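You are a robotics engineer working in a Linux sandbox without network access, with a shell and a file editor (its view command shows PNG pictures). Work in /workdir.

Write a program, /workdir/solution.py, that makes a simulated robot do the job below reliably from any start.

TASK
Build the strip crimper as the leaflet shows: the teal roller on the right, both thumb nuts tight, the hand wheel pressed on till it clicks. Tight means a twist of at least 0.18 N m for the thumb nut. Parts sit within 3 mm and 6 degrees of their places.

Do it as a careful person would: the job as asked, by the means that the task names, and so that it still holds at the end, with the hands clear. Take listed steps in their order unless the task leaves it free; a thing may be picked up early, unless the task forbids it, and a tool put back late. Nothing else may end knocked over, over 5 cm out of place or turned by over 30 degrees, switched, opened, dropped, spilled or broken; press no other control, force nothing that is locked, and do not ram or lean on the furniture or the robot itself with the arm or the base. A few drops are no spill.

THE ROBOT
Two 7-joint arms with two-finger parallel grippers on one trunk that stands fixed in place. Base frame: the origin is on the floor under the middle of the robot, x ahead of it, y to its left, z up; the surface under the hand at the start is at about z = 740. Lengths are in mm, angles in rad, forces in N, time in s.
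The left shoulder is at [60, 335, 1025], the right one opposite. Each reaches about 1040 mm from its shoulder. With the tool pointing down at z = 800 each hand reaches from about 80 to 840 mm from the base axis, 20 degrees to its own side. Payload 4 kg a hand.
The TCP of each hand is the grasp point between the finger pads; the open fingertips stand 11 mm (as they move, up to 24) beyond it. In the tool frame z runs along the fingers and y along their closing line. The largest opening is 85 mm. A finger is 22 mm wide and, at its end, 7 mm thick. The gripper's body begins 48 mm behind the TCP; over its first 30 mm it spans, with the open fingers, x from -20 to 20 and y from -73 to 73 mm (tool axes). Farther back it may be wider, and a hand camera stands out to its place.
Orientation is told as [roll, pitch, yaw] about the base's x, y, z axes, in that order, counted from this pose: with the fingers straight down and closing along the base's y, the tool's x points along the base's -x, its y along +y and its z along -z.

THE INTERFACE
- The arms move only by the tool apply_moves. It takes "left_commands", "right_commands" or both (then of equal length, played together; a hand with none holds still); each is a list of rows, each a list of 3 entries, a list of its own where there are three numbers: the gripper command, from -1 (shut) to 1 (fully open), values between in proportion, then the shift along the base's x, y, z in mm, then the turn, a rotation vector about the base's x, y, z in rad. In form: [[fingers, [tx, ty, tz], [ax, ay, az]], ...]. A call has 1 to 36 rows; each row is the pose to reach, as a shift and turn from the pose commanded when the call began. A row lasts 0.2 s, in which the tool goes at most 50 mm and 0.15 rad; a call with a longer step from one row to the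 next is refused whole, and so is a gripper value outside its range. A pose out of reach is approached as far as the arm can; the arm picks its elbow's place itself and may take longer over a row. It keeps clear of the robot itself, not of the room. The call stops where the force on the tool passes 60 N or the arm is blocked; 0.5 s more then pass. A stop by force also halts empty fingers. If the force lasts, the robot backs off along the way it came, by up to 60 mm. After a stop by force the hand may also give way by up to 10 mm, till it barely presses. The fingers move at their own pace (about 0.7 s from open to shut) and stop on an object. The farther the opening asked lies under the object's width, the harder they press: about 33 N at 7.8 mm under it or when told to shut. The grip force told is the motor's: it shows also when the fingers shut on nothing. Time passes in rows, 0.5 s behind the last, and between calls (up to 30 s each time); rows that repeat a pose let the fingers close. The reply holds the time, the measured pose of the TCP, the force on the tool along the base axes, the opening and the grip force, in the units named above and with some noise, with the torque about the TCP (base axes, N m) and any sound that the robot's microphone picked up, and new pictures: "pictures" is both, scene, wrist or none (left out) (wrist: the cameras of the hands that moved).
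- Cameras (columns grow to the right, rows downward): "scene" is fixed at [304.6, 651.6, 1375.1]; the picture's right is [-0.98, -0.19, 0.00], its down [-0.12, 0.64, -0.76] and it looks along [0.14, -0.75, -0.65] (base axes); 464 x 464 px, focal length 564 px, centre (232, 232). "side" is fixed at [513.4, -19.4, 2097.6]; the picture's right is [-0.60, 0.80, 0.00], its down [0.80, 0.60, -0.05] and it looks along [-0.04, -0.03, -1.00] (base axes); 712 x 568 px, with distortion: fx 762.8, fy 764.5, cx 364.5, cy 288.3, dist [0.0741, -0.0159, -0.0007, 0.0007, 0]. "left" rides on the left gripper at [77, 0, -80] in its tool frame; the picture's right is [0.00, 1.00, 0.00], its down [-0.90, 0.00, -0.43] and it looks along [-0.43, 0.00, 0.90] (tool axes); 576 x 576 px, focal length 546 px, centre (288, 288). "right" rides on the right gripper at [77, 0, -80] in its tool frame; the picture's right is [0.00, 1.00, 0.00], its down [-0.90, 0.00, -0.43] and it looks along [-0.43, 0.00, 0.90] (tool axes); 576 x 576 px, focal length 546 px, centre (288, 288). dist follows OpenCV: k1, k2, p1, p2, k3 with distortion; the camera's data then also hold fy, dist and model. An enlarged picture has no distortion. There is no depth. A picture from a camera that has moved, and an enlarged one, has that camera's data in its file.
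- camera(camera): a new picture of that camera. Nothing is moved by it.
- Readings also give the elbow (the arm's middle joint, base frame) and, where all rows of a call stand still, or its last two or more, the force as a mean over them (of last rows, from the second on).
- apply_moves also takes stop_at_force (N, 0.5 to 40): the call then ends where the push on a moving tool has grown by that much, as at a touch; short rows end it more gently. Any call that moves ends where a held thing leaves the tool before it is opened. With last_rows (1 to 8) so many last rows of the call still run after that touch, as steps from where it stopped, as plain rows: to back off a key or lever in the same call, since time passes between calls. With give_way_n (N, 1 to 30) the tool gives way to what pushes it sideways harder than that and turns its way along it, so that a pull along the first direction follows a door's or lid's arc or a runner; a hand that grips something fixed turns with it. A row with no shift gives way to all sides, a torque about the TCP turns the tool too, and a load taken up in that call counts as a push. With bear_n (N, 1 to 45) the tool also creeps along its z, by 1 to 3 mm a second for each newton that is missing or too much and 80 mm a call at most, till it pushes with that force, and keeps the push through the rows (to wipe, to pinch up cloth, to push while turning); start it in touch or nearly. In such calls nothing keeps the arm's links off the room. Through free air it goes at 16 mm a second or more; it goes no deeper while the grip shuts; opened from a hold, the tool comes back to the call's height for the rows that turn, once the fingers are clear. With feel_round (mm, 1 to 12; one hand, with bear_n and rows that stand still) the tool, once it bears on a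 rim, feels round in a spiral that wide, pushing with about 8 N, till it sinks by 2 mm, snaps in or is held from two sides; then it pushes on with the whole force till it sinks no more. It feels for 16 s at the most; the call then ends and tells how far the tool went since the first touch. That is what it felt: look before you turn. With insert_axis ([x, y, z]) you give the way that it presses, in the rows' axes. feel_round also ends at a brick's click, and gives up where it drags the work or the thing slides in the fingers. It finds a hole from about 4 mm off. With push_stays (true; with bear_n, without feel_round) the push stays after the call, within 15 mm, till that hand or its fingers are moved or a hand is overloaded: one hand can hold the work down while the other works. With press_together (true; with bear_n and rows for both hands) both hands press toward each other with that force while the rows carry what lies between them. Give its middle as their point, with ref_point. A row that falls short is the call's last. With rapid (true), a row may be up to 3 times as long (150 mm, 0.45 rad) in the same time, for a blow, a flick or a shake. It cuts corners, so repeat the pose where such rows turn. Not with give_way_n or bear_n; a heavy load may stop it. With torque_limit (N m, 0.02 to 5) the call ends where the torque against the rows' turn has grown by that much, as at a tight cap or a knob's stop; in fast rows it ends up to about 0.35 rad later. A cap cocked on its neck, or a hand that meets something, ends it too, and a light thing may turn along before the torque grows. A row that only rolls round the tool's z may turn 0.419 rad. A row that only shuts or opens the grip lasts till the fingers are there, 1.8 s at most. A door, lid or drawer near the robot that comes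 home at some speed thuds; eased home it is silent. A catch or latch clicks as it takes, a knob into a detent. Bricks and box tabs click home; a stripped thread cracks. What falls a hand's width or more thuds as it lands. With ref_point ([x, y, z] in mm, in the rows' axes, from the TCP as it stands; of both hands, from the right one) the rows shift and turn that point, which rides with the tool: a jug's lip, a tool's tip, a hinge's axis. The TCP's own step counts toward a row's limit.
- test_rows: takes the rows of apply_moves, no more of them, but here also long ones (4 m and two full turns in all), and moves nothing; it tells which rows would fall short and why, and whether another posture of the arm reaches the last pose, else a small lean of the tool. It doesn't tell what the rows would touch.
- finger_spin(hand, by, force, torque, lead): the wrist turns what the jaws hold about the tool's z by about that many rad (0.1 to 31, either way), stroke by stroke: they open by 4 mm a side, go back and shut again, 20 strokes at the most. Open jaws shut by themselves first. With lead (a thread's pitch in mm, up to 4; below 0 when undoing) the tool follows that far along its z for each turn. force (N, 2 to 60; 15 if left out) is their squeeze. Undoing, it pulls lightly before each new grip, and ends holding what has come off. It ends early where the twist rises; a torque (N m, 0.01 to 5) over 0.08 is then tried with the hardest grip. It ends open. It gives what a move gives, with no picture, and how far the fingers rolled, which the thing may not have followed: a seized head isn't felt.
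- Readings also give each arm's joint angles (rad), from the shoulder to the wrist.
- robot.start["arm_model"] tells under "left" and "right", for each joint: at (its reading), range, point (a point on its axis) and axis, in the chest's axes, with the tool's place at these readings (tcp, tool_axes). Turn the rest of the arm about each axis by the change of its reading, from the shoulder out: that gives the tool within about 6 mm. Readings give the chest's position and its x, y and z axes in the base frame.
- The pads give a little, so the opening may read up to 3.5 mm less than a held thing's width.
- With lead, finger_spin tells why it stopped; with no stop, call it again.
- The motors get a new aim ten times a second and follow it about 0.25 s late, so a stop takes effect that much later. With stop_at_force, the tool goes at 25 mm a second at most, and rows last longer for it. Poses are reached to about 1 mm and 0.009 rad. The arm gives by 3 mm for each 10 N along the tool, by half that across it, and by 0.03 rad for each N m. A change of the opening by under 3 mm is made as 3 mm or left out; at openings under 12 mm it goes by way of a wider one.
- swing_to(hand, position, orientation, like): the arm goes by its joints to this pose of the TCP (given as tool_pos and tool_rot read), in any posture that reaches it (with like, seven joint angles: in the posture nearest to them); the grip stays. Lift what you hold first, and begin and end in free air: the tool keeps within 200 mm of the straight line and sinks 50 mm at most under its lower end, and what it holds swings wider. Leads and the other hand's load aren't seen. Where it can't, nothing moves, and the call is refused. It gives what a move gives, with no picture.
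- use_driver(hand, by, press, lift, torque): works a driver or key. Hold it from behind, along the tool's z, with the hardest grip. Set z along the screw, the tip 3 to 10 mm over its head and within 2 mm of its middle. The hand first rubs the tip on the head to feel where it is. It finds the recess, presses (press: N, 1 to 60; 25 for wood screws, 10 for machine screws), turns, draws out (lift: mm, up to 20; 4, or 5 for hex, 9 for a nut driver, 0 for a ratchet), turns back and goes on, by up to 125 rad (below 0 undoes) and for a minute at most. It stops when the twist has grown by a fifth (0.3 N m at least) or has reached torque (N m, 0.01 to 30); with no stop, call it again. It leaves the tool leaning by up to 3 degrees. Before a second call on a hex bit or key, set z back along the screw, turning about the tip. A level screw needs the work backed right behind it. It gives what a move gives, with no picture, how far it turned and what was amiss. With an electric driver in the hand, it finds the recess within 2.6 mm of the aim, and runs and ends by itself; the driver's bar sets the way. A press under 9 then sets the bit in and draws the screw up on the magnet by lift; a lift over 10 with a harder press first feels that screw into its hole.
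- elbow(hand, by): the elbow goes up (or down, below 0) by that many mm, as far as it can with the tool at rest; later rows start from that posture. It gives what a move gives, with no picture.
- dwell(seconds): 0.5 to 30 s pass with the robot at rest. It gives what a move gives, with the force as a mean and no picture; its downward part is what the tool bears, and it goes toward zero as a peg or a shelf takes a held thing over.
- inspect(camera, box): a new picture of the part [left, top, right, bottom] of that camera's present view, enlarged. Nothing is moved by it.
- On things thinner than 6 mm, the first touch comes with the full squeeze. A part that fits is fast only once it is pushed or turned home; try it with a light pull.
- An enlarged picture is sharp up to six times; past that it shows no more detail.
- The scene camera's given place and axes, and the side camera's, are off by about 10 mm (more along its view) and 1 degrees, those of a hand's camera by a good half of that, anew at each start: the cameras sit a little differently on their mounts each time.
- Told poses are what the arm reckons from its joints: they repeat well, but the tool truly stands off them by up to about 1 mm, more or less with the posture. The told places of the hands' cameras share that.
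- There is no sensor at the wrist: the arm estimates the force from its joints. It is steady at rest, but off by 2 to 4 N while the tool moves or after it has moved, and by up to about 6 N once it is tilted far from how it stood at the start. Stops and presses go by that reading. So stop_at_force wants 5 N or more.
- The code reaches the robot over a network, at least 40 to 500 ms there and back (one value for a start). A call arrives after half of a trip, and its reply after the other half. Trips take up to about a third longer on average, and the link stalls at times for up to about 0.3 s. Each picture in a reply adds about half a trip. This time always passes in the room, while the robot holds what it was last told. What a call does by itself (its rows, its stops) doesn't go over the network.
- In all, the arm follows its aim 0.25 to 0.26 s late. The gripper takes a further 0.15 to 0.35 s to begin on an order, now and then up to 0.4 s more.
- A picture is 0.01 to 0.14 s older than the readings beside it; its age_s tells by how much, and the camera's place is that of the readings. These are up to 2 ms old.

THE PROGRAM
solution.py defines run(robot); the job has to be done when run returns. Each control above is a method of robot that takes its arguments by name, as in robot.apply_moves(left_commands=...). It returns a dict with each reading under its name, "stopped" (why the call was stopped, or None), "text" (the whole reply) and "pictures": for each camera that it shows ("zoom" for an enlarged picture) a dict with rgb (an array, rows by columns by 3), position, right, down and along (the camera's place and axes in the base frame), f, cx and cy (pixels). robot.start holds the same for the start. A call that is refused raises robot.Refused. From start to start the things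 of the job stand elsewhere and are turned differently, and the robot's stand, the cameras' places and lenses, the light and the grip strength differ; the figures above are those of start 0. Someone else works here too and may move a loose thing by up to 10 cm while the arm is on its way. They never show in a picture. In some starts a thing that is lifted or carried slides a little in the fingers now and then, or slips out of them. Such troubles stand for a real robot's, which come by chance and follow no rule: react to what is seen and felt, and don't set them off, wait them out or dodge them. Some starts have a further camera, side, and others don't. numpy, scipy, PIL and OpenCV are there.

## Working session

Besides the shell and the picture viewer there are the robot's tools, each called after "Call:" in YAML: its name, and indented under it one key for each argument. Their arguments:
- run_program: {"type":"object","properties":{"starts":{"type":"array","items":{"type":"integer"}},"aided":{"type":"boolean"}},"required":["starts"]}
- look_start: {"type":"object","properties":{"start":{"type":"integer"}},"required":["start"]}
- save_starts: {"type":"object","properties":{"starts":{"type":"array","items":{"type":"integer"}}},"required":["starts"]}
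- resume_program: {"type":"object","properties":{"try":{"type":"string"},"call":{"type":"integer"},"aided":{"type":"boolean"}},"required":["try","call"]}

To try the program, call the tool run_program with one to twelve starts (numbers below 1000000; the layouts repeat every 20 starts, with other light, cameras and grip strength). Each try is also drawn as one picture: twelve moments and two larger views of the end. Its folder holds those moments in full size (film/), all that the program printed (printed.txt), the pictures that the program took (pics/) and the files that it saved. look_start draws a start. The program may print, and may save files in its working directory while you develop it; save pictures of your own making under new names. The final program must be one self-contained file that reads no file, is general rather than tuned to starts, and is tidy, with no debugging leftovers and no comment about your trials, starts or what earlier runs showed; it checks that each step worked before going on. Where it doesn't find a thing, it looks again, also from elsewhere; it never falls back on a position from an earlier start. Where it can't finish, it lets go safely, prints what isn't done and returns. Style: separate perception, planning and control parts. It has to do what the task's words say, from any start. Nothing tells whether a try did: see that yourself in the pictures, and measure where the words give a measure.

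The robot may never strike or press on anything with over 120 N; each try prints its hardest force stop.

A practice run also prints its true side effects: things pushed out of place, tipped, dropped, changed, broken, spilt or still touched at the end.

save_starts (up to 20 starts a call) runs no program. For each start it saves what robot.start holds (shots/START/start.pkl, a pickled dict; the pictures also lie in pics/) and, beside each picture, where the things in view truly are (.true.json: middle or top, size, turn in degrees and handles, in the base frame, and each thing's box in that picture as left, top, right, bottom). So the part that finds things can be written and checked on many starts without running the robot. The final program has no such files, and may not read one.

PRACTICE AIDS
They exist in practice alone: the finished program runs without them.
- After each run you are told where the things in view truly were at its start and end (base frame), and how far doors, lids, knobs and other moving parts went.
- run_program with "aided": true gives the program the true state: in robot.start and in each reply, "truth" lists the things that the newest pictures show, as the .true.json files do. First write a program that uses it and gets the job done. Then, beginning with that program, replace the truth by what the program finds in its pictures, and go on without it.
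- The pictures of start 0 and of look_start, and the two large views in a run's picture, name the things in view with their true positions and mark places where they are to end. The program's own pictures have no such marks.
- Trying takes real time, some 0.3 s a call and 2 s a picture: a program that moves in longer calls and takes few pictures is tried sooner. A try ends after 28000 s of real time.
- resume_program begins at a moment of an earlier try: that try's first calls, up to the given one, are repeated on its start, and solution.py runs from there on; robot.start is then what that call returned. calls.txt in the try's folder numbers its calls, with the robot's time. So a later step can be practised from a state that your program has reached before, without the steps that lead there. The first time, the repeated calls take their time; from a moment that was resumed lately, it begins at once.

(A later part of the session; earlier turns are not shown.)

View /workdir/dev/m.png

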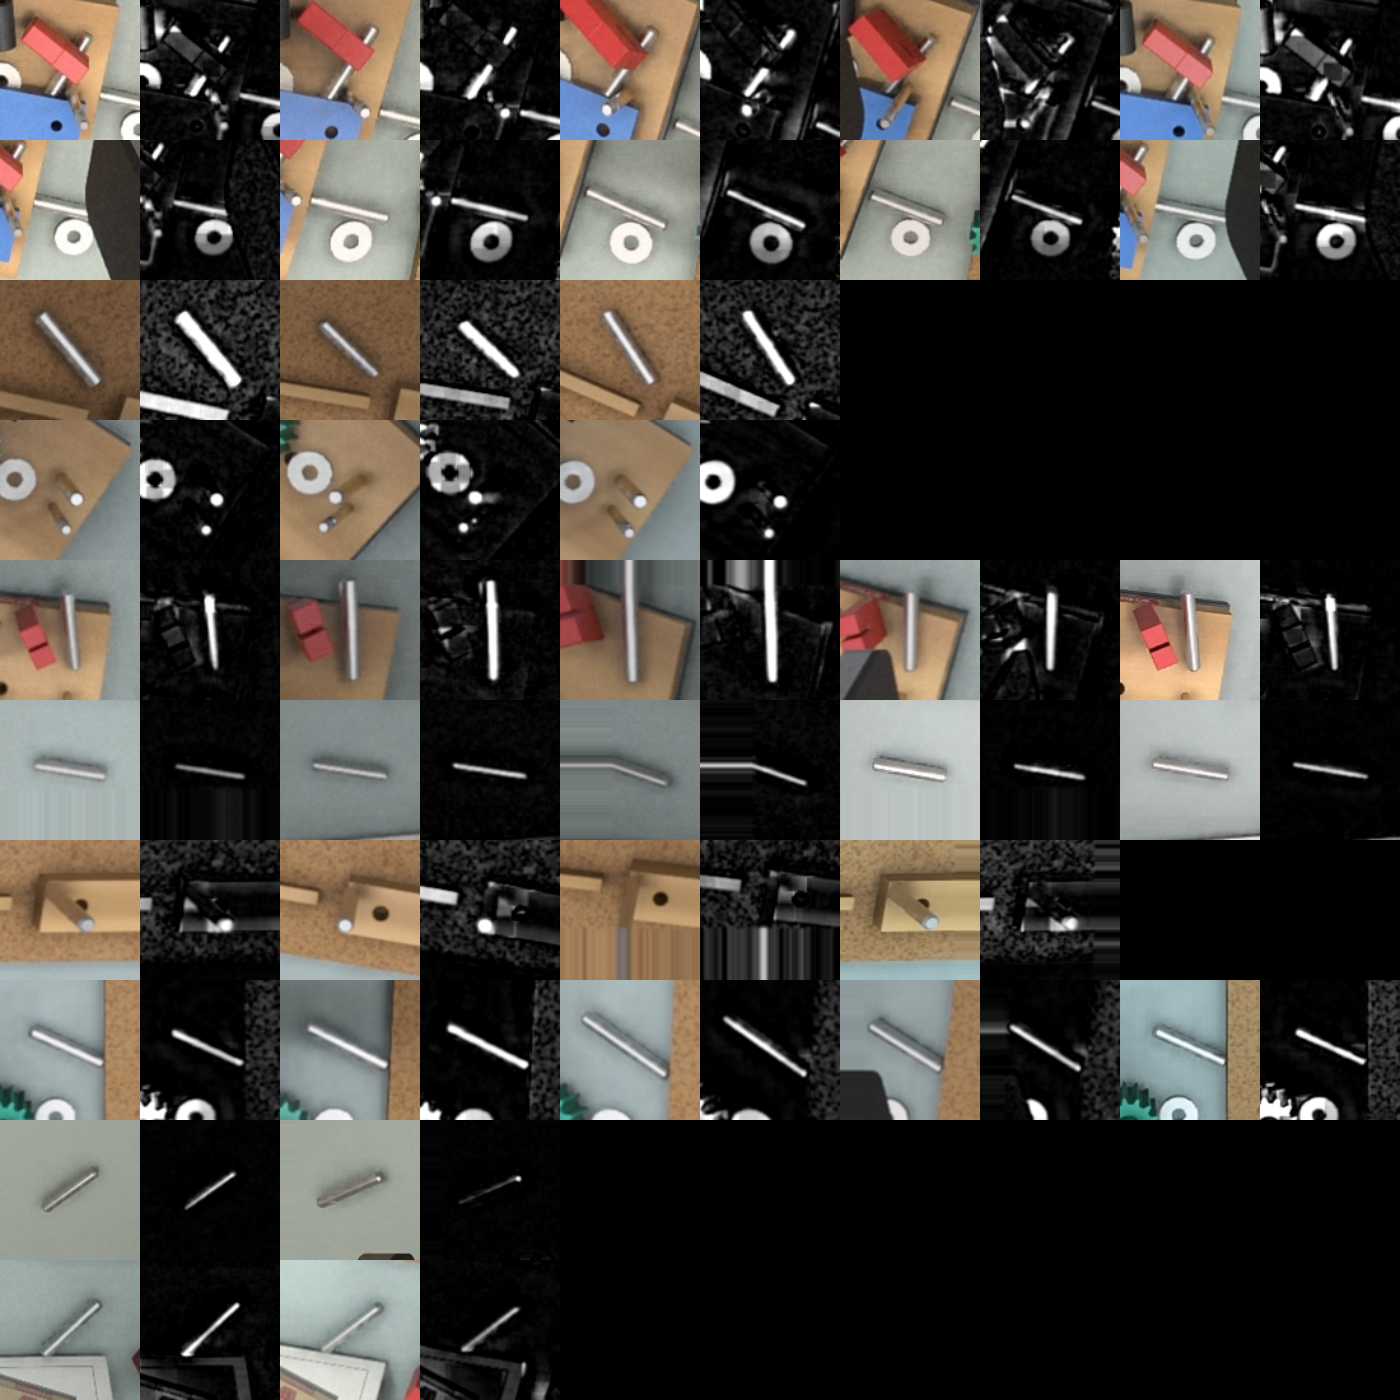

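```bash
cd /workdir; wc -l src/*.py; cat src/a_geometry.py src/b_parts.py
```

```text
   183 src/a_geometry.py
   216 src/b_parts.py
   213 src/c_fitting.py
   169 src/d_survey.py
   204 src/e_finding.py
    99 src/f_arm.py
   329 src/g_planning.py
   200 src/h_hand.py
   194 src/i_rig.py
   102 src/j_handling.py
   226 src/k_job.py
  2135 total
"""Builds the strip crimper with a two-armed robot.

Parts are found by colour in the hand cameras' pictures and measured by fitting
edge models to enlarged views. Lengths are in mm, angles in rad, forces in N.
"""
from contextlib import contextmanager, suppress
from dataclasses import dataclass
from functools import cache, cached_property

import cv2
import numpy as np
from scipy.spatial.transform import Rotation

# =============================================================================
# Geometry
# =============================================================================

X, Y, Z = np.eye(3)


def unit(v):
    v = np.asarray(v, float)
    return v / (np.linalg.norm(v, axis=-1, keepdims=True) + 1e-12)


def turn(vector):
    return Rotation.from_rotvec(vector).as_matrix()


def turn_vector(matrix):
    return Rotation.from_matrix(matrix).as_rotvec()


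def frame(place=(0, 0, 0), axes=np.eye(3)):
    pose = np.eye(4)
    pose[:3, :3], pose[:3, 3] = axes, place
    return pose


def inverse(pose):
    return frame(-pose[:3, :3].T @ pose[:3, 3], pose[:3, :3].T)


def mean_pose(poses):
    poses = np.array(poses)
    return frame(poses[:, :3, 3].mean(0), Rotation.from_matrix(poses[:, :3, :3]).mean().as_matrix())


def carry(pose, points):
    return np.asarray(points, float) @ pose[:3, :3].T + pose[:3, 3]


def shifted(pose, by):
    return frame(pose[:3, 3] + by, pose[:3, :3])


def turned(pose, vector, about=None):
    about = pose[:3, 3] if about is None else about
    rotation = turn(vector)
    return frame(about + rotation @ (pose[:3, 3] - about), rotation @ pose[:3, :3])


def angle_between(a, b):
    return float(np.arccos(np.clip(unit(a) @ unit(b), -1, 1)))


def turn_onto(a, b):
    """The shortest turn that takes direction a to direction b."""
    axis = np.cross(a, b)
    if np.linalg.norm(axis) < 1e-9:
        axis = np.cross(a, X if abs(unit(a)[0]) < 0.9 else Y)
    return unit(axis) * angle_between(a, b)


def heading(direction):
    return float(np.arctan2(direction[1], direction[0]))


def wrap(angle, period=2 * np.pi):
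    return (angle + period / 2) % period - period / 2


class Shape:
    """A rigid model: sample points on its edges, and triangles that hide things."""

    def __init__(self):
        self.points, self.tangents = np.zeros((0, 3)), np.zeros((0, 3))
        self.normals, self.sharp = np.zeros((0, 2, 3)), np.zeros(0, bool)
        self.triangles = np.zeros((0, 3, 3))

    def add_edges(self, starts, ends, normals, sharp, spacing):
        counts = np.maximum(1, np.round(np.linalg.norm(ends - starts, axis=1) / spacing)).astype(int)
        index = np.repeat(np.arange(len(counts)), counts)
        share = np.concatenate([(np.arange(n) + 0.5) / n for n in counts])[:, None]
        self.points = np.vstack([self.points, starts[index] + share * (ends - starts)[index]])
        self.tangents = np.vstack([self.tangents, unit(ends - starts)[index]])
        self.normals = np.vstack([self.normals, normals[index]])
        self.sharp = np.concatenate([self.sharp, sharp[index]])

    def loft(self, rings, spacing=1.5, crease=0.45):
        """Adds a solid through anticlockwise rings, given from the bottom outward and up."""
        rings = np.asarray(rings, float)
        a, d = rings[:-1], rings[1:]
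        b, c = np.roll(a, -1, 1), np.roll(d, -1, 1)
        faces = unit(np.cross(c - a, d - b))
        triangles = np.concatenate([np.stack([a, b, c], 2), np.stack([a, c, d], 2)]).reshape(-1, 3, 3)
        area = np.linalg.norm(np.cross(*(triangles[:, 1:] - triangles[:, :1]).transpose(1, 0, 2)), axis=1)
        self.triangles = np.vstack([self.triangles, triangles[area > 1e-6]])
        for starts, ends, one, other in ((a, b, np.roll(faces, 1, 0), faces), (a, d, np.roll(faces, 1, 1), faces)):
            starts, ends, one, other = (v.reshape(-1, 3) for v in (starts, ends, one, other))
            bend = (one * other).sum(1)
            real = (np.linalg.norm(ends - starts, axis=1) > 1e-6) & (bend < 0.9999)
            self.add_edges(starts[real], ends[real], np.stack([one, other], 1)[real],
                           bend[real] < np.cos(crease), spacing)
        return self

    def lathe(self, profile, centre=(0, 0), sides=36, **options):
        """Adds a turned solid from (radius, z) pairs; a radius may be an outline."""
        circle = round_outline(np.ones(sides))
        rings = []
        for radius, z in profile:
            outline = radius * circle if np.isscalar(radius) else radius
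            rings.append(np.c_[outline + centre, np.full(len(outline), z)])
        return self.loft(rings, **options)

    def box(self, size, bottom, top, centre=(0, 0), **options):
        outline = rectangle(*size)
        return self.lathe([(0 * outline, bottom), (outline, bottom), (outline, top), (0 * outline, top)],
                          centre, **options)

    def mark(self, outline, z, facing=1, spacing=1.0):
        """Adds the rim of an opening in a level face."""
        starts = np.c_[outline, np.full(len(outline), z)]
        self.add_edges(starts, np.roll(starts, -1, 0), np.tile(facing * Z, (len(starts), 2, 1)),
                       np.ones(len(starts), bool), spacing)
        return self

    @cached_property
    def surface(self):
        """Points spread evenly over the faces, and their normals."""
        count, (a, b, c) = 300, self.triangles.transpose(1, 0, 2)
        normals = np.cross(b - a, c - a)
        total = np.cumsum(np.linalg.norm(normals, axis=1))
        index = np.searchsorted(total, (np.arange(count) + 0.5) * total[-1] / count)
        shares = np.random.default_rng(0).dirichlet((1, 1, 1), count)
        return (self.triangles[index] * shares[..., None]).sum(1), unit(normals[index])

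    def visible_edges(self, pose, eye, screens=()):
        """Indices of the edge points seen from eye; screens are triangles in the base frame."""
        local_eye = carry(inverse(pose), eye)
        front = np.einsum('nkj,nj->nk', self.normals, local_eye - self.points) > 0
        drawn = np.flatnonzero((self.sharp & front.any(1)) | (front[:, 0] != front[:, 1]))
        lifted = self.points[drawn] + 0.08 * unit(self.normals[drawn].sum(1))
        seen = ~hidden(lifted, local_eye, self.triangles)
        for triangles in screens:
            seen &= ~hidden(carry(pose, lifted), eye, triangles)
        return drawn[seen]


def round_outline(radii, angles=None):
    angles = np.arange(len(radii)) * 2 * np.pi / len(radii) if angles is None else angles
    return np.c_[radii * np.cos(angles), radii * np.sin(angles)]


def circle(radius, centre=(0, 0), sides=32):
    return round_outline(np.full(sides, float(radius))) + centre


def rectangle(length, width, centre=(0, 0)):
    return np.array([[1, -1], [1, 1], [-1, 1], [-1, -1]]) * (length / 2, width / 2) + centre


def hidden(points, eye, triangles):
    """Which points lie behind any of the triangles as seen from eye."""
    if not len(triangles) or not len(points):
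        return np.zeros(len(points), bool)
    a, b, c = (triangles - eye).transpose(1, 0, 2)
    volume = (np.cross(a, b) * c).sum(1)
    facing = volume < -1e-9
    rays = (points - eye).astype(np.float32)
    shares = [rays @ (np.cross(p, q)[facing] / volume[facing, None]).T.astype(np.float32)
              for p, q in ((a, b), (b, c), (c, a))]
    return ((shares[0] >= 0) & (shares[1] >= 0) & (shares[2] >= 0) & (sum(shares) > 1.0005)).any(1)
# =============================================================================
# Models of the gripper and of the things on the table
# =============================================================================

TABLE = 740.0
OPENINGS = (0, 12.2, 25.2, 42.3, 64.4, 85)
FINGER_COMMANDS = (-1, -0.7, -0.4, 0, 0.5, 1)
PAD_WIDTH, PAD_LENGTH, PAD_THICKNESS = 22.0, 37.5, 6.6
CAMERA_MOUNT = frame((77, 0, -80), np.array([Y, unit([-0.9029, 0, -0.4298]), unit([-0.4298, 0, 0.9029])]).T)
DOWN = np.diag([-1.0, 1.0, -1.0])

BASE_HEIGHT, AXLE_X, STUD_X, STUD_TOP, POCKET_Y = 24.0, 17.3, 58.0, 45.0, 36.0
PIN_TOP, NECK_TOP, POCKET_DEPTH = 33.0, 51.0, 15.0
TOOTH_PITCH = 2 * np.pi / 14
LEAFLET_WIDTH, LEAFLET_RUN, LEAFLET_RISE = 420.0, 145.0, 263.0
HOLDER_PLACES, PLATE_PLACE = ((-60, 70, 32), (-15, 70, 32)), (0, 65, 22)


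def fingertip(opening):
    """How far the fingertips stand beyond the TCP."""
    return np.sqrt(57.15 ** 2 - ((opening - 11.3) / 2) ** 2) - 32.25


def pad_outline(tip):
    corner, arc = 4.85, np.linspace(0, np.pi / 2, 5)
    side = np.vstack([[PAD_WIDTH / 2, tip - PAD_LENGTH],
                      np.c_[PAD_WIDTH / 2 - corner * (1 - np.cos(arc)), tip - corner * (1 - np.sin(arc))]])
    return np.vstack([side, side[::-1] * (-1, 1)])


def finger_pads(opening):
    tip = fingertip(opening)
    outline = pad_outline(tip)
    middle = 0 * outline + (0, tip - 10)
    inner, rubber, outer = opening / 2 + np.array([0, 1.5, PAD_THICKNESS])
    shape = Shape()
    for low, high in ((inner, rubber), (rubber, outer), (-rubber, -inner), (-outer, -rubber)):
        shape.loft([np.insert(ring, 1, y, axis=1)
                    for ring, y in ((middle, high), (outline, high), (outline, low), (middle, low))])
    return shape


def finger_screen(opening):
    """Triangles, in the tool frame, round all of the fingers that the camera sees."""
    tip, shape = fingertip(opening), Shape()
    for side in (-1, 1):
        for bottom, top, thickness in ((-PAD_LENGTH, 0.3, PAD_THICKNESS + 0.5), (-PAD_LENGTH, -8, 14), (-70, -30, 30)):
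            shape.box((PAD_WIDTH + 0.6, thickness), tip + bottom, tip + top,
                      (0, side * (opening + thickness - 0.5) / 2), spacing=100)
    return shape.triangles


def box_surface(low, high, spacing):
    grid = np.stack(np.meshgrid(*(np.linspace(a, b, int((b - a) / spacing) + 2) for a, b in zip(low, high))), -1)
    return grid[((grid == low) | (grid == high)).any(-1)]


@cache
def gripper_points(opening, grip_width):
    """Points on the fingers, and on the rest of the hand, as they close from an opening to a width."""
    tip, inner, half = fingertip(grip_width), opening / 2, PAD_WIDTH / 2
    ends = np.vstack([pad_outline(tip), [(x, tip) for x in (-3, 0, 3)]])
    fingers = np.vstack([*(np.insert(ends, 1, y, axis=1) for y in np.linspace(grip_width / 2, inner + PAD_THICKNESS, 6)),
                         box_surface((-half, inner, tip - 36), (half, inner + 13.5, tip - 10), 4)])
    links = box_surface((-19, inner - 4, -48), (19, inner + 30, tip - 36), 10)
    body = [box_surface(low, high, 12) for low, high in (
        ((-20, -73, -78), (20, 73, -44)), ((-45, -52, -190), (45, 52, -78)), ((-66, -32, -150), (-35, 32, -90)),
        ((40, -22, -120), (106, 22, -66)), ((40, -49, -190), (91, 49, -135)), ((-46, -46, -350), (46, 46, -190)))]
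    return np.vstack([fingers, fingers * (1, -1, 1)]), np.vstack([links, links * (1, -1, 1), *body])


def roller_shape(bottom, necked):
    angles = TOOTH_PITCH * np.arange(14)[:, None] + [-0.133, -0.036, 0.036, 0.133]
    teeth, top = round_outline(np.tile([14.65, 18.5, 18.5, 14.65], 14), angles.ravel()), bottom + 22
    shape = Shape().lathe([(0 * teeth, bottom), (teeth, bottom), (teeth, top), (0 * teeth, top)])
    shape.mark(circle(4.3), bottom, -1)
    if necked:
        return shape.lathe([(0, top), (8, top), (8, top + 23.5), (6.5, top + 25), (0, top + 25)])
    return shape.mark(circle(4.3), top)


def guide_shape():
    shape = Shape().box((23.5, 11.6), -18.7, 2.1)
    return shape.box((10.5, 11.6), 2.1, 18.7, (6.5, 0)).box((10.5, 11.6), 2.1, 18.7, (-6.5, 0))


def plate_shape():
    shape = Shape().box((144.3, 32.3), -2.5, 2.5)
    for x, radius in ((-STUD_X, 3.3), (-AXLE_X, 4.3), (AXLE_X, 8.35), (STUD_X, 3.3)):
        shape.mark(circle(radius, (x, 0)), 2.5).mark(circle(radius, (x, 0)), -2.5, -1)
    return shape


def wheel_shape():
    rim = round_outline(19.5 + 0.8 * np.cos(9 * np.arange(54) * 2 * np.pi / 54))
    return Shape().lathe([(0 * rim, -11), (12 * unit(rim), -11), (12 * unit(rim), -3), (rim, -3), (rim, 9),
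                          (0.872 * rim, 11), (0 * rim, 11)], crease=0.7).mark(circle(8.2), -11, -1)


def base_shape():
    """The crimper's base; its origin is the middle of the top, and x runs to the right."""
    shape = Shape().box((156, 106), -18, 0, spacing=3).box((160, 110), -BASE_HEIGHT, -18, spacing=6)
    for side in (-1, 1):
        shape.mark(circle(4.3, (side * AXLE_X, 0)), 0).mark(rectangle(24.6, 12.6, (0, side * POCKET_Y)), 0)
        shape.lathe([(0, 0), (3, 0), (3, STUD_TOP - 1), (2, STUD_TOP), (0, STUD_TOP)], (side * STUD_X, 0), 16, spacing=3)
    return shape


def leaflet_shape():
    """The origin is the middle of the leaflet's lower edge, and y runs away from the robot."""
    side = np.array([[0, 0], [LEAFLET_RUN, LEAFLET_RISE], [LEAFLET_RUN + 3, LEAFLET_RISE - 2], [3, 0]])
    middle, half = 0 * side + side.mean(0), LEAFLET_WIDTH / 2
    return Shape().loft([np.insert(ring, 0, x, axis=1) for ring, x in
                         ((middle, half), (side, half), (side, -half), (middle, -half))], spacing=6)


def board_shape(fixtures):
    shape = Shape().box((200, 220), 0, 8, spacing=5)
    for size, top, centre in fixtures:
        shape.box(size, 8, top, centre, spacing=3)
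    return shape


def tube_shape(radius, half_height, bore, outer_chamfer, inner_chamfer):
    upper = [(radius, half_height - outer_chamfer), (radius - outer_chamfer, half_height),
             (bore + inner_chamfer, half_height), (bore, half_height - inner_chamfer)]
    lower = [(r, -z) for r, z in upper[::-1]]
    return Shape().lathe([*lower, *upper, lower[0]])


SHAPES = {
    'base': base_shape(),
    'leaflet': leaflet_shape(),
    'board': board_shape([]),
    'roller board': board_shape([((85, 30), 22, (-37.5, 70)), ((58, 10), 16, (53, 70))]),
    'frame board': board_shape([((9, 54), 20, (-38, 65)), ((9, 54), 20, (38, 65))]),
    'pin': Shape().lathe([(0, -24), (2.9, -24), (4, -22.5), (4, 22.5), (2.9, 24), (0, 24)], sides=24),
    'washer': tube_shape(12, 2, 4.4, 0.4, 0.5),
    'yellow roller': roller_shape(-11, False),
    'teal roller': roller_shape(-23.5, True),
    'guide': guide_shape(),
    'spacer': tube_shape(8, 13.5, 3.4, 0.4, 0.8),
    'plate': plate_shape(),
    'nut': Shape().lathe([(3.3, -6.5), (7, -6.5), (7, -2.5), (13.1, -2.5), (13.1, 6.5), (3.3, 6.5), (3.3, -6.5)]),
    'wheel': wheel_shape()}


def all_round(count, width, phase=0.0, cost=0.0):
    return tuple((phase + 2 * np.pi * n / count, width, cost) for n in range(count))


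@dataclass(frozen=True)
class Kind:
    """A kind of part. Its origin is its middle, and z points up once it is built in."""
    name: str
    colour: str
    areas: tuple      # least and greatest size of its patch in a picture
    height: float
    period: float     # the turn after which it looks the same; 0 if round
    reversible: bool
    grips: tuple      # each: the tool's yaw, the width held, a cost
    band: tuple       # the stretch of z that the pads may hold
    tip: float        # the z down to which the fingertips should reach
    lean: float       # how far the tool may lean from the part's axis when building it in

    @property
    def shape(self):
        return SHAPES[self.name]


ROLLER_GRIPS = all_round(14, 36.3) + all_round(14, 37, TOOTH_PITCH / 2, 1.5)
KINDS = {kind.name: kind for kind in (
    Kind('pin', 'steel', (150, 400), 48, 0, True, all_round(24, 8), (-22, 22), 6, 1.4),
    Kind('washer', 'white', (350, 480), 4, 0, True, all_round(24, 24), (-2, 2), -4.0, 0),
    Kind('yellow roller', 'golden', (850, 1400), 22, TOOTH_PITCH, True, ROLLER_GRIPS, (-11, 11), -5, 0.45),
    Kind('teal roller', 'teal', (900, 1550), 47, TOOTH_PITCH, False, ROLLER_GRIPS, (-23.5, -1.5), -16, 0.45),
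    Kind('guide', 'red', (290, 1050), 38, np.pi, False,
         all_round(2, 24, np.pi / 2) + all_round(2, 12, 0, 1.0), (-18, 18), 1, 0.45),
    Kind('spacer', 'black', (200, 480), 27, 0, True, all_round(24, 16), (-13, 13), -3, 0.45),
    Kind('plate', 'blue', (3200, 4700), 5, 2 * np.pi, True, all_round(2, 32.3), (-2.5, 2.5), -3.8, 0),
    Kind('nut', 'golden', (300, 600), 13, 0, False, all_round(24, 26), (-2.5, 6.5), -2, 0),
    Kind('wheel', 'orange', (750, 1350), 22, 2 * np.pi / 9, False, all_round(18, 39.4, np.pi / 18), (-3, 9), -3, 0))}


@dataclass(frozen=True)
class Seat:
    """A part's place in the crimper, in the frame of the base."""
    label: str
    kind: Kind
    x: float
    y: float
    floor: float      # the height of the part's underside when it is home
    mouth: float      # the height at which it first meets the crimper
    slack: float = 0  # how far above its place it may be let go
    catch: float = 0  # how far above its place it rests until it is screwed or pressed on
    push: float = 6   # the force with which it is put on

    def pose(self, spin=0.0, rise=0.0):
        return frame((self.x, self.y, self.floor + self.kind.height / 2 + rise), turn(spin * Z))


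STEPS = (
    Seat('left axle pin', KINDS['pin'], -AXLE_X, 0, PIN_TOP - 48, 0, slack=2),
    Seat('right axle pin', KINDS['pin'], AXLE_X, 0, PIN_TOP - 48, 0, slack=2),
    Seat('left washer', KINDS['washer'], -AXLE_X, 0, 0, PIN_TOP, slack=3),
    Seat('right washer', KINDS['washer'], AXLE_X, 0, 0, PIN_TOP, slack=3),
    Seat('yellow roller', KINDS['yellow roller'], -AXLE_X, 0, 4, PIN_TOP, slack=3),
    Seat('teal roller', KINDS['teal roller'], AXLE_X, 0, 4, PIN_TOP, slack=3),
    Seat('far strip guide', KINDS['guide'], 0, POCKET_Y, -POCKET_DEPTH, 0),
    Seat('near strip guide', KINDS['guide'], 0, -POCKET_Y, -POCKET_DEPTH, 0),
    Seat('left spacer', KINDS['spacer'], -STUD_X, 0, 0, STUD_TOP, slack=3),
    Seat('right spacer', KINDS['spacer'], STUD_X, 0, 0, STUD_TOP, slack=3),
    Seat('top plate', KINDS['plate'], 0, 0, 27, NECK_TOP, slack=2),
    Seat('left thumb nut', KINDS['nut'], -STUD_X, 0, 32, STUD_TOP, slack=1, catch=6.5),
    Seat('right thumb nut', KINDS['nut'], STUD_X, 0, 32, STUD_TOP, slack=1, catch=6.5),
    Seat('hand wheel', KINDS['wheel'], AXLE_X, 0, 41, NECK_TOP, slack=2, catch=1.5, push=22))
```

```bash
cd /workdir; cat src/c_fitting.py src/d_survey.py
```

```text
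# =============================================================================
# Perception: pictures and edge fitting
# =============================================================================

def told_pose(data):
    """The camera's pose as the robot tells it with a picture."""
    axes = np.array([data['right'], data['down'], data['along']]).T
    return frame(data['position'], Rotation.from_matrix(axes).as_matrix())


class Camera:
    """A hand's camera: its mount as told and as measured, and the table's colour in its pictures."""

    def __init__(self, told_mount):
        self.told_mount = self.mount = told_mount
        self.tint = None


class Picture:
    """A hand camera's picture. Its pose follows later refinements of the camera's mount."""

    def __init__(self, data, camera):
        self.camera = camera
        self.tool = told_pose(data) @ inverse(camera.told_mount)
        self.rgb = np.asarray(data['rgb'])
        self.focal, self.centre = float(data['f']), np.array([data['cx'], data['cy']]) - 0.5
        self.screens = []
        self.blurs, self.edge_maps = {}, {}

    @property
    def pose(self):
        return self.tool @ self.camera.mount

    @property
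    def eye(self):
        return self.pose[:3, 3]

    @cached_property
    def masks(self):
        return colour_masks(self)

    def project(self, points):
        local = carry(inverse(self.pose), points)
        return self.centre + self.focal * local[..., :2] / np.maximum(local[..., 2:], 1.0)

    def ray(self, pixels):
        flat = (np.asarray(pixels, float) - self.centre) / self.focal
        return np.concatenate([flat, np.ones_like(flat[..., :1])], -1) @ self.pose[:3, :3].T

    def on_level(self, pixels, z):
        ray = self.ray(pixels)
        return self.eye + ray * (z - self.eye[2]) / np.minimum(ray[..., 2:], -1e-3)

    def scale(self, point):
        """Pixels per mm at that point."""
        return self.focal / max(carry(inverse(self.pose), point)[2], 1.0)

    def contains(self, pixels, margin=2):
        return ((pixels > margin) & (pixels < np.array(self.rgb.shape[1::-1]) - 1 - margin)).all(-1)

    def shows(self, point):
        return bool(self.contains(self.project(point), 15)
                    and not any(hidden(point[None], self.eye, triangles)[0] for triangles in self.screens))

    def silhouette(self, solids):
        """The pixels on or just beside any of these sets of triangles."""
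        covered = np.zeros(self.rgb.shape[:2], np.uint8)
        for triangles in solids:
            for corners in self.project(triangles):
                cv2.fillConvexPoly(covered, corners.round().astype(np.int32), 1)
        return cv2.dilate(covered, np.ones((5, 5), np.uint8)) > 0

    def blurred_lab(self, blur):
        return cv2.GaussianBlur(cv2.cvtColor(self.rgb.astype(np.float32) / 255, cv2.COLOR_RGB2Lab), (0, 0), blur)

    def sample(self, pixels, blur):
        blur = round(2 ** (round(2 * np.log2(blur)) / 2), 2)
        if blur not in self.blurs:
            self.blurs[blur] = self.blurred_lab(blur)
        grid = pixels.reshape(len(pixels), -1, 2).astype(np.float32)
        colours = cv2.remap(self.blurs[blur], grid, None, cv2.INTER_LINEAR, borderMode=cv2.BORDER_REPLICATE)
        return colours.reshape(pixels.shape[:-1] + (3,))

    def edge_map(self, shrink):
        """How clear an edge runs across each of eight directions, in the picture shrunk that many times."""
        if shrink not in self.edge_maps:
            small = self.blurred_lab(0.8 * shrink)[::shrink, ::shrink]
            by_column, by_row = (cv2.Sobel(small, -1, *order, scale=0.4) for order in ((1, 0), (0, 1)))
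            slopes = np.array([np.linalg.norm(np.float32(np.cos(a)) * by_column + np.float32(np.sin(a)) * by_row, axis=2)
                               for a in np.arange(8) * np.pi / 8])
            clear = np.maximum(slopes - 1.2 * np.roll(slopes, 4, 0) - 1.0, 0)
            self.edge_maps[shrink] = clear / (clear + 8.0)
        return self.edge_maps[shrink]

    def outline(self, shape, pose, screens=()):
        """The shape's edge points that this picture shows: indices, pixels and directions along the edges."""
        index = shape.visible_edges(pose, self.eye, [*self.screens, *screens])
        points = carry(pose, shape.points[index])
        pixels = self.project(points)
        along = self.project(points + 0.1 * shape.tangents[index] @ pose[:3, :3].T) - pixels
        usable = self.contains(pixels) & (np.linalg.norm(along, axis=1) > 0.02 * self.scale(pose[:3, 3]))
        return index[usable], pixels[usable], unit(along[usable])


class EdgeMatch:
    """A shape's visible edge points, each paired with the best picture edge within `reach` mm."""

    STEPS = 8
    COMMON_ERROR = 0.03  # the part of the misfits that does not average out

    def __init__(self, picture, shape, pose, reach, screens=()):
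        self.picture = picture
        self.scale = picture.scale(pose[:3, 3])
        self.index, pixels, along = picture.outline(shape, pose, screens)
        self.pixels, self.local = pixels, shape.points[self.index]
        self.across = along[:, ::-1] * (1, -1)
        self.step = max(0.4, reach * self.scale / self.STEPS)
        self.offsets, self.weights = np.zeros(len(pixels)), np.zeros(len(pixels))
        if len(pixels):
            self.search(pixels, along)
        self.targets = pixels + self.offsets[:, None] * self.across

    def search(self, pixels, along):
        steps = np.arange(-self.STEPS - 2, self.STEPS + 3)
        blur = max(0.8, 0.6 * self.step)
        stride = max(1.2, 1.2 * self.step)
        grid = (pixels[:, None, None] + self.step * steps[None, :, None, None] * self.across[:, None, None]
                + stride * np.array([-1, 0, 1])[None, None, :, None] * along[:, None, None])
        colours = self.picture.sample(grid, blur)
        to_contrast = 2.5 * np.hypot(blur, 1.0)
        slope = (colours[:, 2:] - colours[:, :-2]).mean(2) / (2 * self.step)
        drift = (colours[:, 1:-1, 2] - colours[:, 1:-1, 0]) / (2 * stride)
        strength = to_contrast * np.linalg.norm(slope, axis=2)
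        askew = to_contrast * np.linalg.norm(drift, axis=2)[:, 1:-1]
        before, here, after = strength[:, :-2], strength[:, 1:-1], strength[:, 2:]
        clear = np.maximum(here - 1.5 * askew - 1.0, 0) * ((here >= before) & (here > after))
        merit = clear / (clear + 8.0)
        best = (merit * np.exp(-(steps[2:-2] / (0.8 * self.STEPS)) ** 2)).argmax(1)
        pick = np.arange(len(pixels)), best
        bend = np.minimum(before[pick] - 2 * here[pick] + after[pick], -1e-6)
        self.offsets = self.step * (steps[2:-2][best] + np.clip(0.5 * (before[pick] - after[pick]) / bend, -1, 1))
        self.weights = merit[pick]

    def equations(self, pose, spread):
        """Misfits in mm, their weights, and their gradients by each point's place."""
        points = carry(pose, self.local)
        camera = self.picture.pose
        local = carry(inverse(camera), points)
        misfit = ((self.picture.project(points) - self.targets) * self.across).sum(1) / self.scale
        gradient = np.c_[self.across, -(self.across * local[:, :2]).sum(1) / local[:, 2]]
        gradient = gradient * (self.picture.focal / self.scale / local[:, 2:]) @ camera[:3, :3].T
        spread = max(spread, 0.5 / self.scale)
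        variance = spread ** 2 + self.weights.sum() * self.COMMON_ERROR ** 2
        return points, misfit, self.weights / (1 + (misfit / spread) ** 2) ** 2 / variance, gradient

    def support(self, tolerance):
        """For each point, how well a picture edge within the tolerance backs it (0 to 1)."""
        tolerance = max(tolerance * self.scale, 1.0)
        return np.minimum(1.0, 1.6 * self.weights) * np.exp(-(self.offsets / tolerance) ** 2)

    def extents(self):
        """For each point, the share that it has to itself of its little square of the picture."""
        squares = np.floor(self.pixels / (1.5 * self.scale)) @ (1, 1000)
        _, square, counts = np.unique(squares, return_inverse=True, return_counts=True)
        return 1 / counts[square]


def deviation(pose, reference):
    """The shift and the turn, in base axes, from the reference to the pose."""
    return np.array([(pose - reference)[:3, 3], turn_vector(pose[:3, :3] @ reference[:3, :3].T)])


def fit_pose(pictures, shape, start, doubt, reaches, screens=(), axes=None):
    """Fits a shape's pose; doubt holds the start's six standard deviations, in its own or the given axes."""
    pose, axes = start, start[:3, :3] if axes is None else axes
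    stiffness = np.diag(1 / np.asarray(doubt, float) ** 2)
    for reach in reaches:
        matches = [EdgeMatch(picture, shape, pose, reach, screens) for picture in pictures]
        for spread in (0.8 * reach, 0.5 * reach, 0.3 * reach):
            normal, side = stiffness.copy(), -stiffness @ (deviation(pose, start) @ axes).ravel()
            for match in matches:
                points, misfit, weights, gradient = match.equations(pose, spread)
                jacobian = np.c_[gradient @ axes, np.cross(points - pose[:3, 3], gradient) @ axes]
                normal += jacobian.T @ (jacobian * weights[:, None])
                side -= jacobian.T @ (misfit * weights)
            step = np.linalg.solve(normal, side)
            pose = shifted(turned(pose, axes @ step[3:]), axes @ step[:3])
    return pose


def edge_score(pictures, shape, pose, tolerance=0.3, screens=()):
    """The share of the shape's visible edges that the pictures confirm."""
    support = np.concatenate([EdgeMatch(picture, shape, pose, 2 * tolerance, screens).support(tolerance)
                              for picture in pictures])
    return float(support.sum() / (len(support) + 5))


def search_shift(picture, shape, pose, span, grain, screens=()):
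    """Slides the shape's outline over the picture by up to `span` mm; gives the best score and ray."""
    scale = picture.scale(pose[:3, 3])
    shrink = max(1, round(grain * scale))
    reach = int(span * scale / shrink) + 1
    maps = picture.edge_map(shrink)
    _, pixels, along = picture.outline(shape, pose, screens)
    every = len(pixels) // 150 + 1
    directions = np.round(np.arctan2(-along[:, 0], along[:, 1]) * 8 / np.pi).astype(int) % 8
    total = np.zeros((2 * reach + 1, 2 * reach + 1), np.float32)
    for (column, row), direction in zip(np.round(pixels[::every] / shrink).astype(int) - reach, directions[::every]):
        patch = maps[direction, max(row, 0):row + 2 * reach + 1, max(column, 0):column + 2 * reach + 1]
        total[max(-row, 0):, max(-column, 0):][:patch.shape[0], :patch.shape[1]] += patch
    best = np.array(np.unravel_index(total.argmax(), total.shape))[::-1]
    ray = picture.ray(picture.project(pose[:3, 3]) + shrink * (best - reach))
    return total.max() / (len(pixels) / every + 5), ray
# =============================================================================
# Perception: the camera's mount, and the layout of the table
# =============================================================================

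def measure_mount(picture, opening):
    """The camera's pose in the tool frame, from where the finger pads show; also how well they fit."""
    pads, tool = finger_pads(opening + 0.2), picture.tool
    fits = []
    for nearer in np.arange(-12, 13, 3):
        pose = shifted(tool, nearer * picture.pose[:3, 2])
        _, ray = search_shift(picture, pads, pose, 12, 0.5)
        pose[:3, 3] = picture.eye + ray * carry(inverse(picture.pose), pose[:3, 3])[2]
        pose = fit_pose([picture], pads, pose, [5, 5, 5, 0.01, 0.01, 0.01], [1.5, 1, 0.6, 0.4, 0.3])
        fits.append((edge_score([picture], pads, pose, 0.15), pose))
    score, pose = max(fits, key=lambda fit: fit[0])
    return inverse(pose) @ picture.pose, score


def refine_mount(pictures, shape, pose, screens):
    """Turns a camera about the fingertips until its pictures from several sides agree on a fixture's place."""
    camera, fingers = pictures[0].camera, 5 * Z
    hinges = np.array([Y, np.cross(Y, unit(fingers - camera.mount[:3, 3]))])
    for _ in range(2):
        fits = [settle_flat([picture], shape, round_about(pose), screens) for picture in pictures]
        rows = []
        for picture, (_, seen) in zip(pictures, fits):
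            ray = seen[:3, 3] - picture.eye
            moves = np.cross(hinges @ picture.tool[:3, :3].T, seen[:3, 3] - carry(picture.tool, fingers))
            rows.append(np.c_[np.eye(2), (np.outer(moves[:, 2] / ray[2], ray) - moves)[:, :2].T])
        solution, misfit = np.linalg.lstsq(np.vstack(rows), np.ravel([seen[:2, 3] for _, seen in fits]), rcond=None)[:2]
        if min(score for score, _ in fits) < 0.35 or misfit.sum() > 2.5:
            return False
        camera.mount = turned(camera.mount, solution[2:] @ hinges, fingers)
    return True


def log_colours(picture):
    """Per pixel: the logarithms of red over green and of blue over green, and the brightness."""
    rgb = cv2.GaussianBlur(picture.rgb.astype(np.float32), (0, 0), 1.0) + 8
    return np.dstack([np.log(rgb[..., [0, 2]] / rgb[..., 1:2]), rgb[..., 1]])


def table_tint(pictures):
    """The table's colour in one camera, against which all other colours are judged."""
    spots = np.stack(np.meshgrid(np.arange(290, 620, 6.0), np.arange(-450, 400, 6.0), [TABLE]), -1).reshape(-1, 3)
    samples = []
    for picture in pictures:
        pixels = picture.project(spots)
        column, row = pixels[picture.contains(pixels)].round().astype(int).T
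        samples.append(log_colours(picture)[row, column])
    samples = np.vstack(samples)
    samples = samples[(abs(samples[:, 0] + 0.1) < 0.2) & (abs(samples[:, 1]) < 0.25) & (samples[:, 2] > 70)]
    return np.median(samples[:, :2], 0)


def colour_masks(picture):
    red, blue, light = log_colours(picture).transpose(2, 0, 1)
    red, blue = red - picture.camera.tint[0], blue - picture.camera.tint[1]
    free = ~picture.silhouette(picture.screens)
    table = free & (abs(red + 0.005) < 0.035) & (abs(blue) < 0.04) & (light > 45)
    wood = free & (abs(red - 0.28) < 0.14) & (abs(blue + 0.32) < 0.15)
    level = np.median(np.r_[light[table], 1.35 * light[wood], 160])
    grey = (abs(red - 0.06) < 0.11) & (abs(blue - 0.01) < 0.13)
    masks = dict(table=table, wood=wood, free=free,
                 teal=(red < -0.25) & (abs(blue + 0.12) < 0.17), blue=(blue > 0.22) & (red < -0.05),
                 red=(red > 0.42) & (blue > -0.15), orange=(red > 0.44) & (blue < -0.3),
                 golden=(blue < -0.33 - 0.6 * np.maximum(red, 0)) & (red < 0.38),
                 black=grey & (light < 0.56 * level) & (red > 0.0),
                 white=grey & ~table & (light > 1.08 * level), steel=grey & ~table)
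    return {name: mask & free for name, mask in masks.items()}


class Plan:
    """A grid over the table, indexed [x, y]."""

    CORNER, SIZE = np.array([100.0, -700.0]), np.array([900, 1400])

    def __init__(self, cell):
        self.cell = cell
        self.shape = tuple(int(n) for n in self.SIZE // cell)

    def lines(self):
        """The cells' x as a column and their y as a row."""
        return [np.float32(corner + self.cell * index)
                for corner, index in zip(self.CORNER, np.indices(self.shape, sparse=True))]

    def spots(self, z):
        return np.dstack(np.broadcast_arrays(*self.lines(), float(z)))

    def cells(self, points):
        index = np.rint((points[..., :2] - self.CORNER) / self.cell).astype(np.int32)
        return np.clip(index[..., 0], 0, self.shape[0] - 1), np.clip(index[..., 1], 0, self.shape[1] - 1)

    def shares(self, pictures, names, z):
        """For each colour, the share of the pictures in which a spot at that height shows it."""
        totals = {name: np.zeros(self.shape, np.float32) for name in ('free', *names)}
        for picture in pictures:
            pixels = picture.project(self.spots(z)).astype(np.float32)
            for name, total in totals.items():
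                total += cv2.remap(picture.masks[name].astype(np.float32), pixels, None, cv2.INTER_LINEAR)
        return [totals[name] / (totals['free'] + 0.05) for name in names]

    def best_match(self, terms, yaws):
        """Where weighted rectangles (share, weight, size, centre) together cover the most of their shares."""
        best = (-np.inf, None)
        for yaw in yaws:
            axes, total = turn(yaw * Z), 0
            for share, weight, size, centre in terms:
                corners = rectangle(*size, centre) @ axes[:2, :2].T / self.cell
                half = int(abs(corners).max()) + 1
                kernel = np.zeros((2 * half + 1, 2 * half + 1), np.float32)
                cv2.fillConvexPoly(kernel, np.rint(16 * (corners[:, ::-1] + half)).astype(np.int32), 1, shift=4)
                total = total + weight * cv2.filter2D(share, -1, kernel / kernel.sum(), borderType=cv2.BORDER_CONSTANT)
            cell = np.array(np.unravel_index(total.argmax(), self.shape))
            best = max(best, (total.max(), frame([*(self.CORNER + self.cell * cell), TABLE], axes)), key=lambda m: m[0])
        return best[1]


def settle_flat(pictures, shape, poses, screens=()):
    """Fits a thing that stands on the table, from several starts; gives the best score and pose."""
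    fits = [(0.0, poses[0])]
    for pose in poses:
        showing = [picture for picture in pictures if len(picture.outline(shape, pose)[0]) > 15]
        if showing:
            pose = fit_pose(showing, shape, pose, [8, 8, 0.3, 0.001, 0.001, 0.1], [8, 5, 3, 2], screens)
            fits.append((edge_score(showing, shape, pose, 1.5, screens), pose))
    return max(fits, key=lambda fit: fit[0])


def round_about(pose):
    return [pose @ frame(step) for step in (0 * X, 9 * X, -9 * X, 9 * Y, -9 * Y)]


def find_leaflet(pictures):
    plan = Plan(4)
    white, table = plan.shares(pictures, ('white', 'table'), TABLE)
    terms = [(white, 1, (420, 9), (0, 7)), (table, 1, (420, 9), (0, -7)), (table, -1, (420, 50), (0, 28))]
    pose = plan.best_match(terms, np.radians(np.arange(-120, -59, 2.5)))
    return settle_flat(pictures, SHAPES['leaflet'], round_about(pose))


def find_slabs(pictures, built):
    """The two cork boards and the base, as the largest patches of wood colour: a score and a pose by name."""
    plan = Plan(4)
    wood, table, blue = plan.shares(pictures, ('wood', 'table', 'blue'), TABLE + 14)
    cover = np.clip(wood - table, -1, 1)
    poses = []
    for size in ((200, 220), (200, 220), (160, 110)):
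        poses.append(plan.best_match([(cover, 1, size, (0, 0))], np.radians(np.arange(-178, 0, 4))))
        local = carry(inverse(poses[-1]), plan.spots(TABLE))
        cover[(abs(local[..., :2]) < np.array(size) / 2 + 3).all(-1)] = -1
    boards = []
    for pose in poses[:2]:
        _, pose = settle_flat(pictures, SHAPES['board'], round_about(pose) + round_about(turned(pose, np.pi / 2 * Z)))
        ways = [pose, turned(pose, np.pi * Z)]
        under_plate = [(1.0, way) for way in ways if blue[plan.cells(carry(way, PLATE_PLACE))] > 0.3]
        boards.append([settle_flat(pictures, SHAPES['roller board'], ways),
                       under_plate[0] if under_plate else settle_flat(pictures, SHAPES['frame board'], ways)])
    (_, frames), (rollers, _) = sorted(boards, key=lambda fits: fits[0][0] - fits[1][0])
    base = shifted(poses[2], BASE_HEIGHT * Z)
    return {'roller board': rollers, 'frame board': frames,
            'base': settle_flat(pictures, SHAPES['base'], round_about(base), [carry(base, part) for part in built])}


def find_bare_table(pictures):
    """Spots, 10 mm apart, where the table's own top shows."""
    plan = Plan(10)
    bare = (plan.shares(pictures, ('table',), TABLE)[0] > 0.6).astype(np.uint8)
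    return plan.spots(TABLE)[cv2.morphologyEx(bare, cv2.MORPH_OPEN, np.ones((5, 5), np.uint8)) > 0][:, :2]
```

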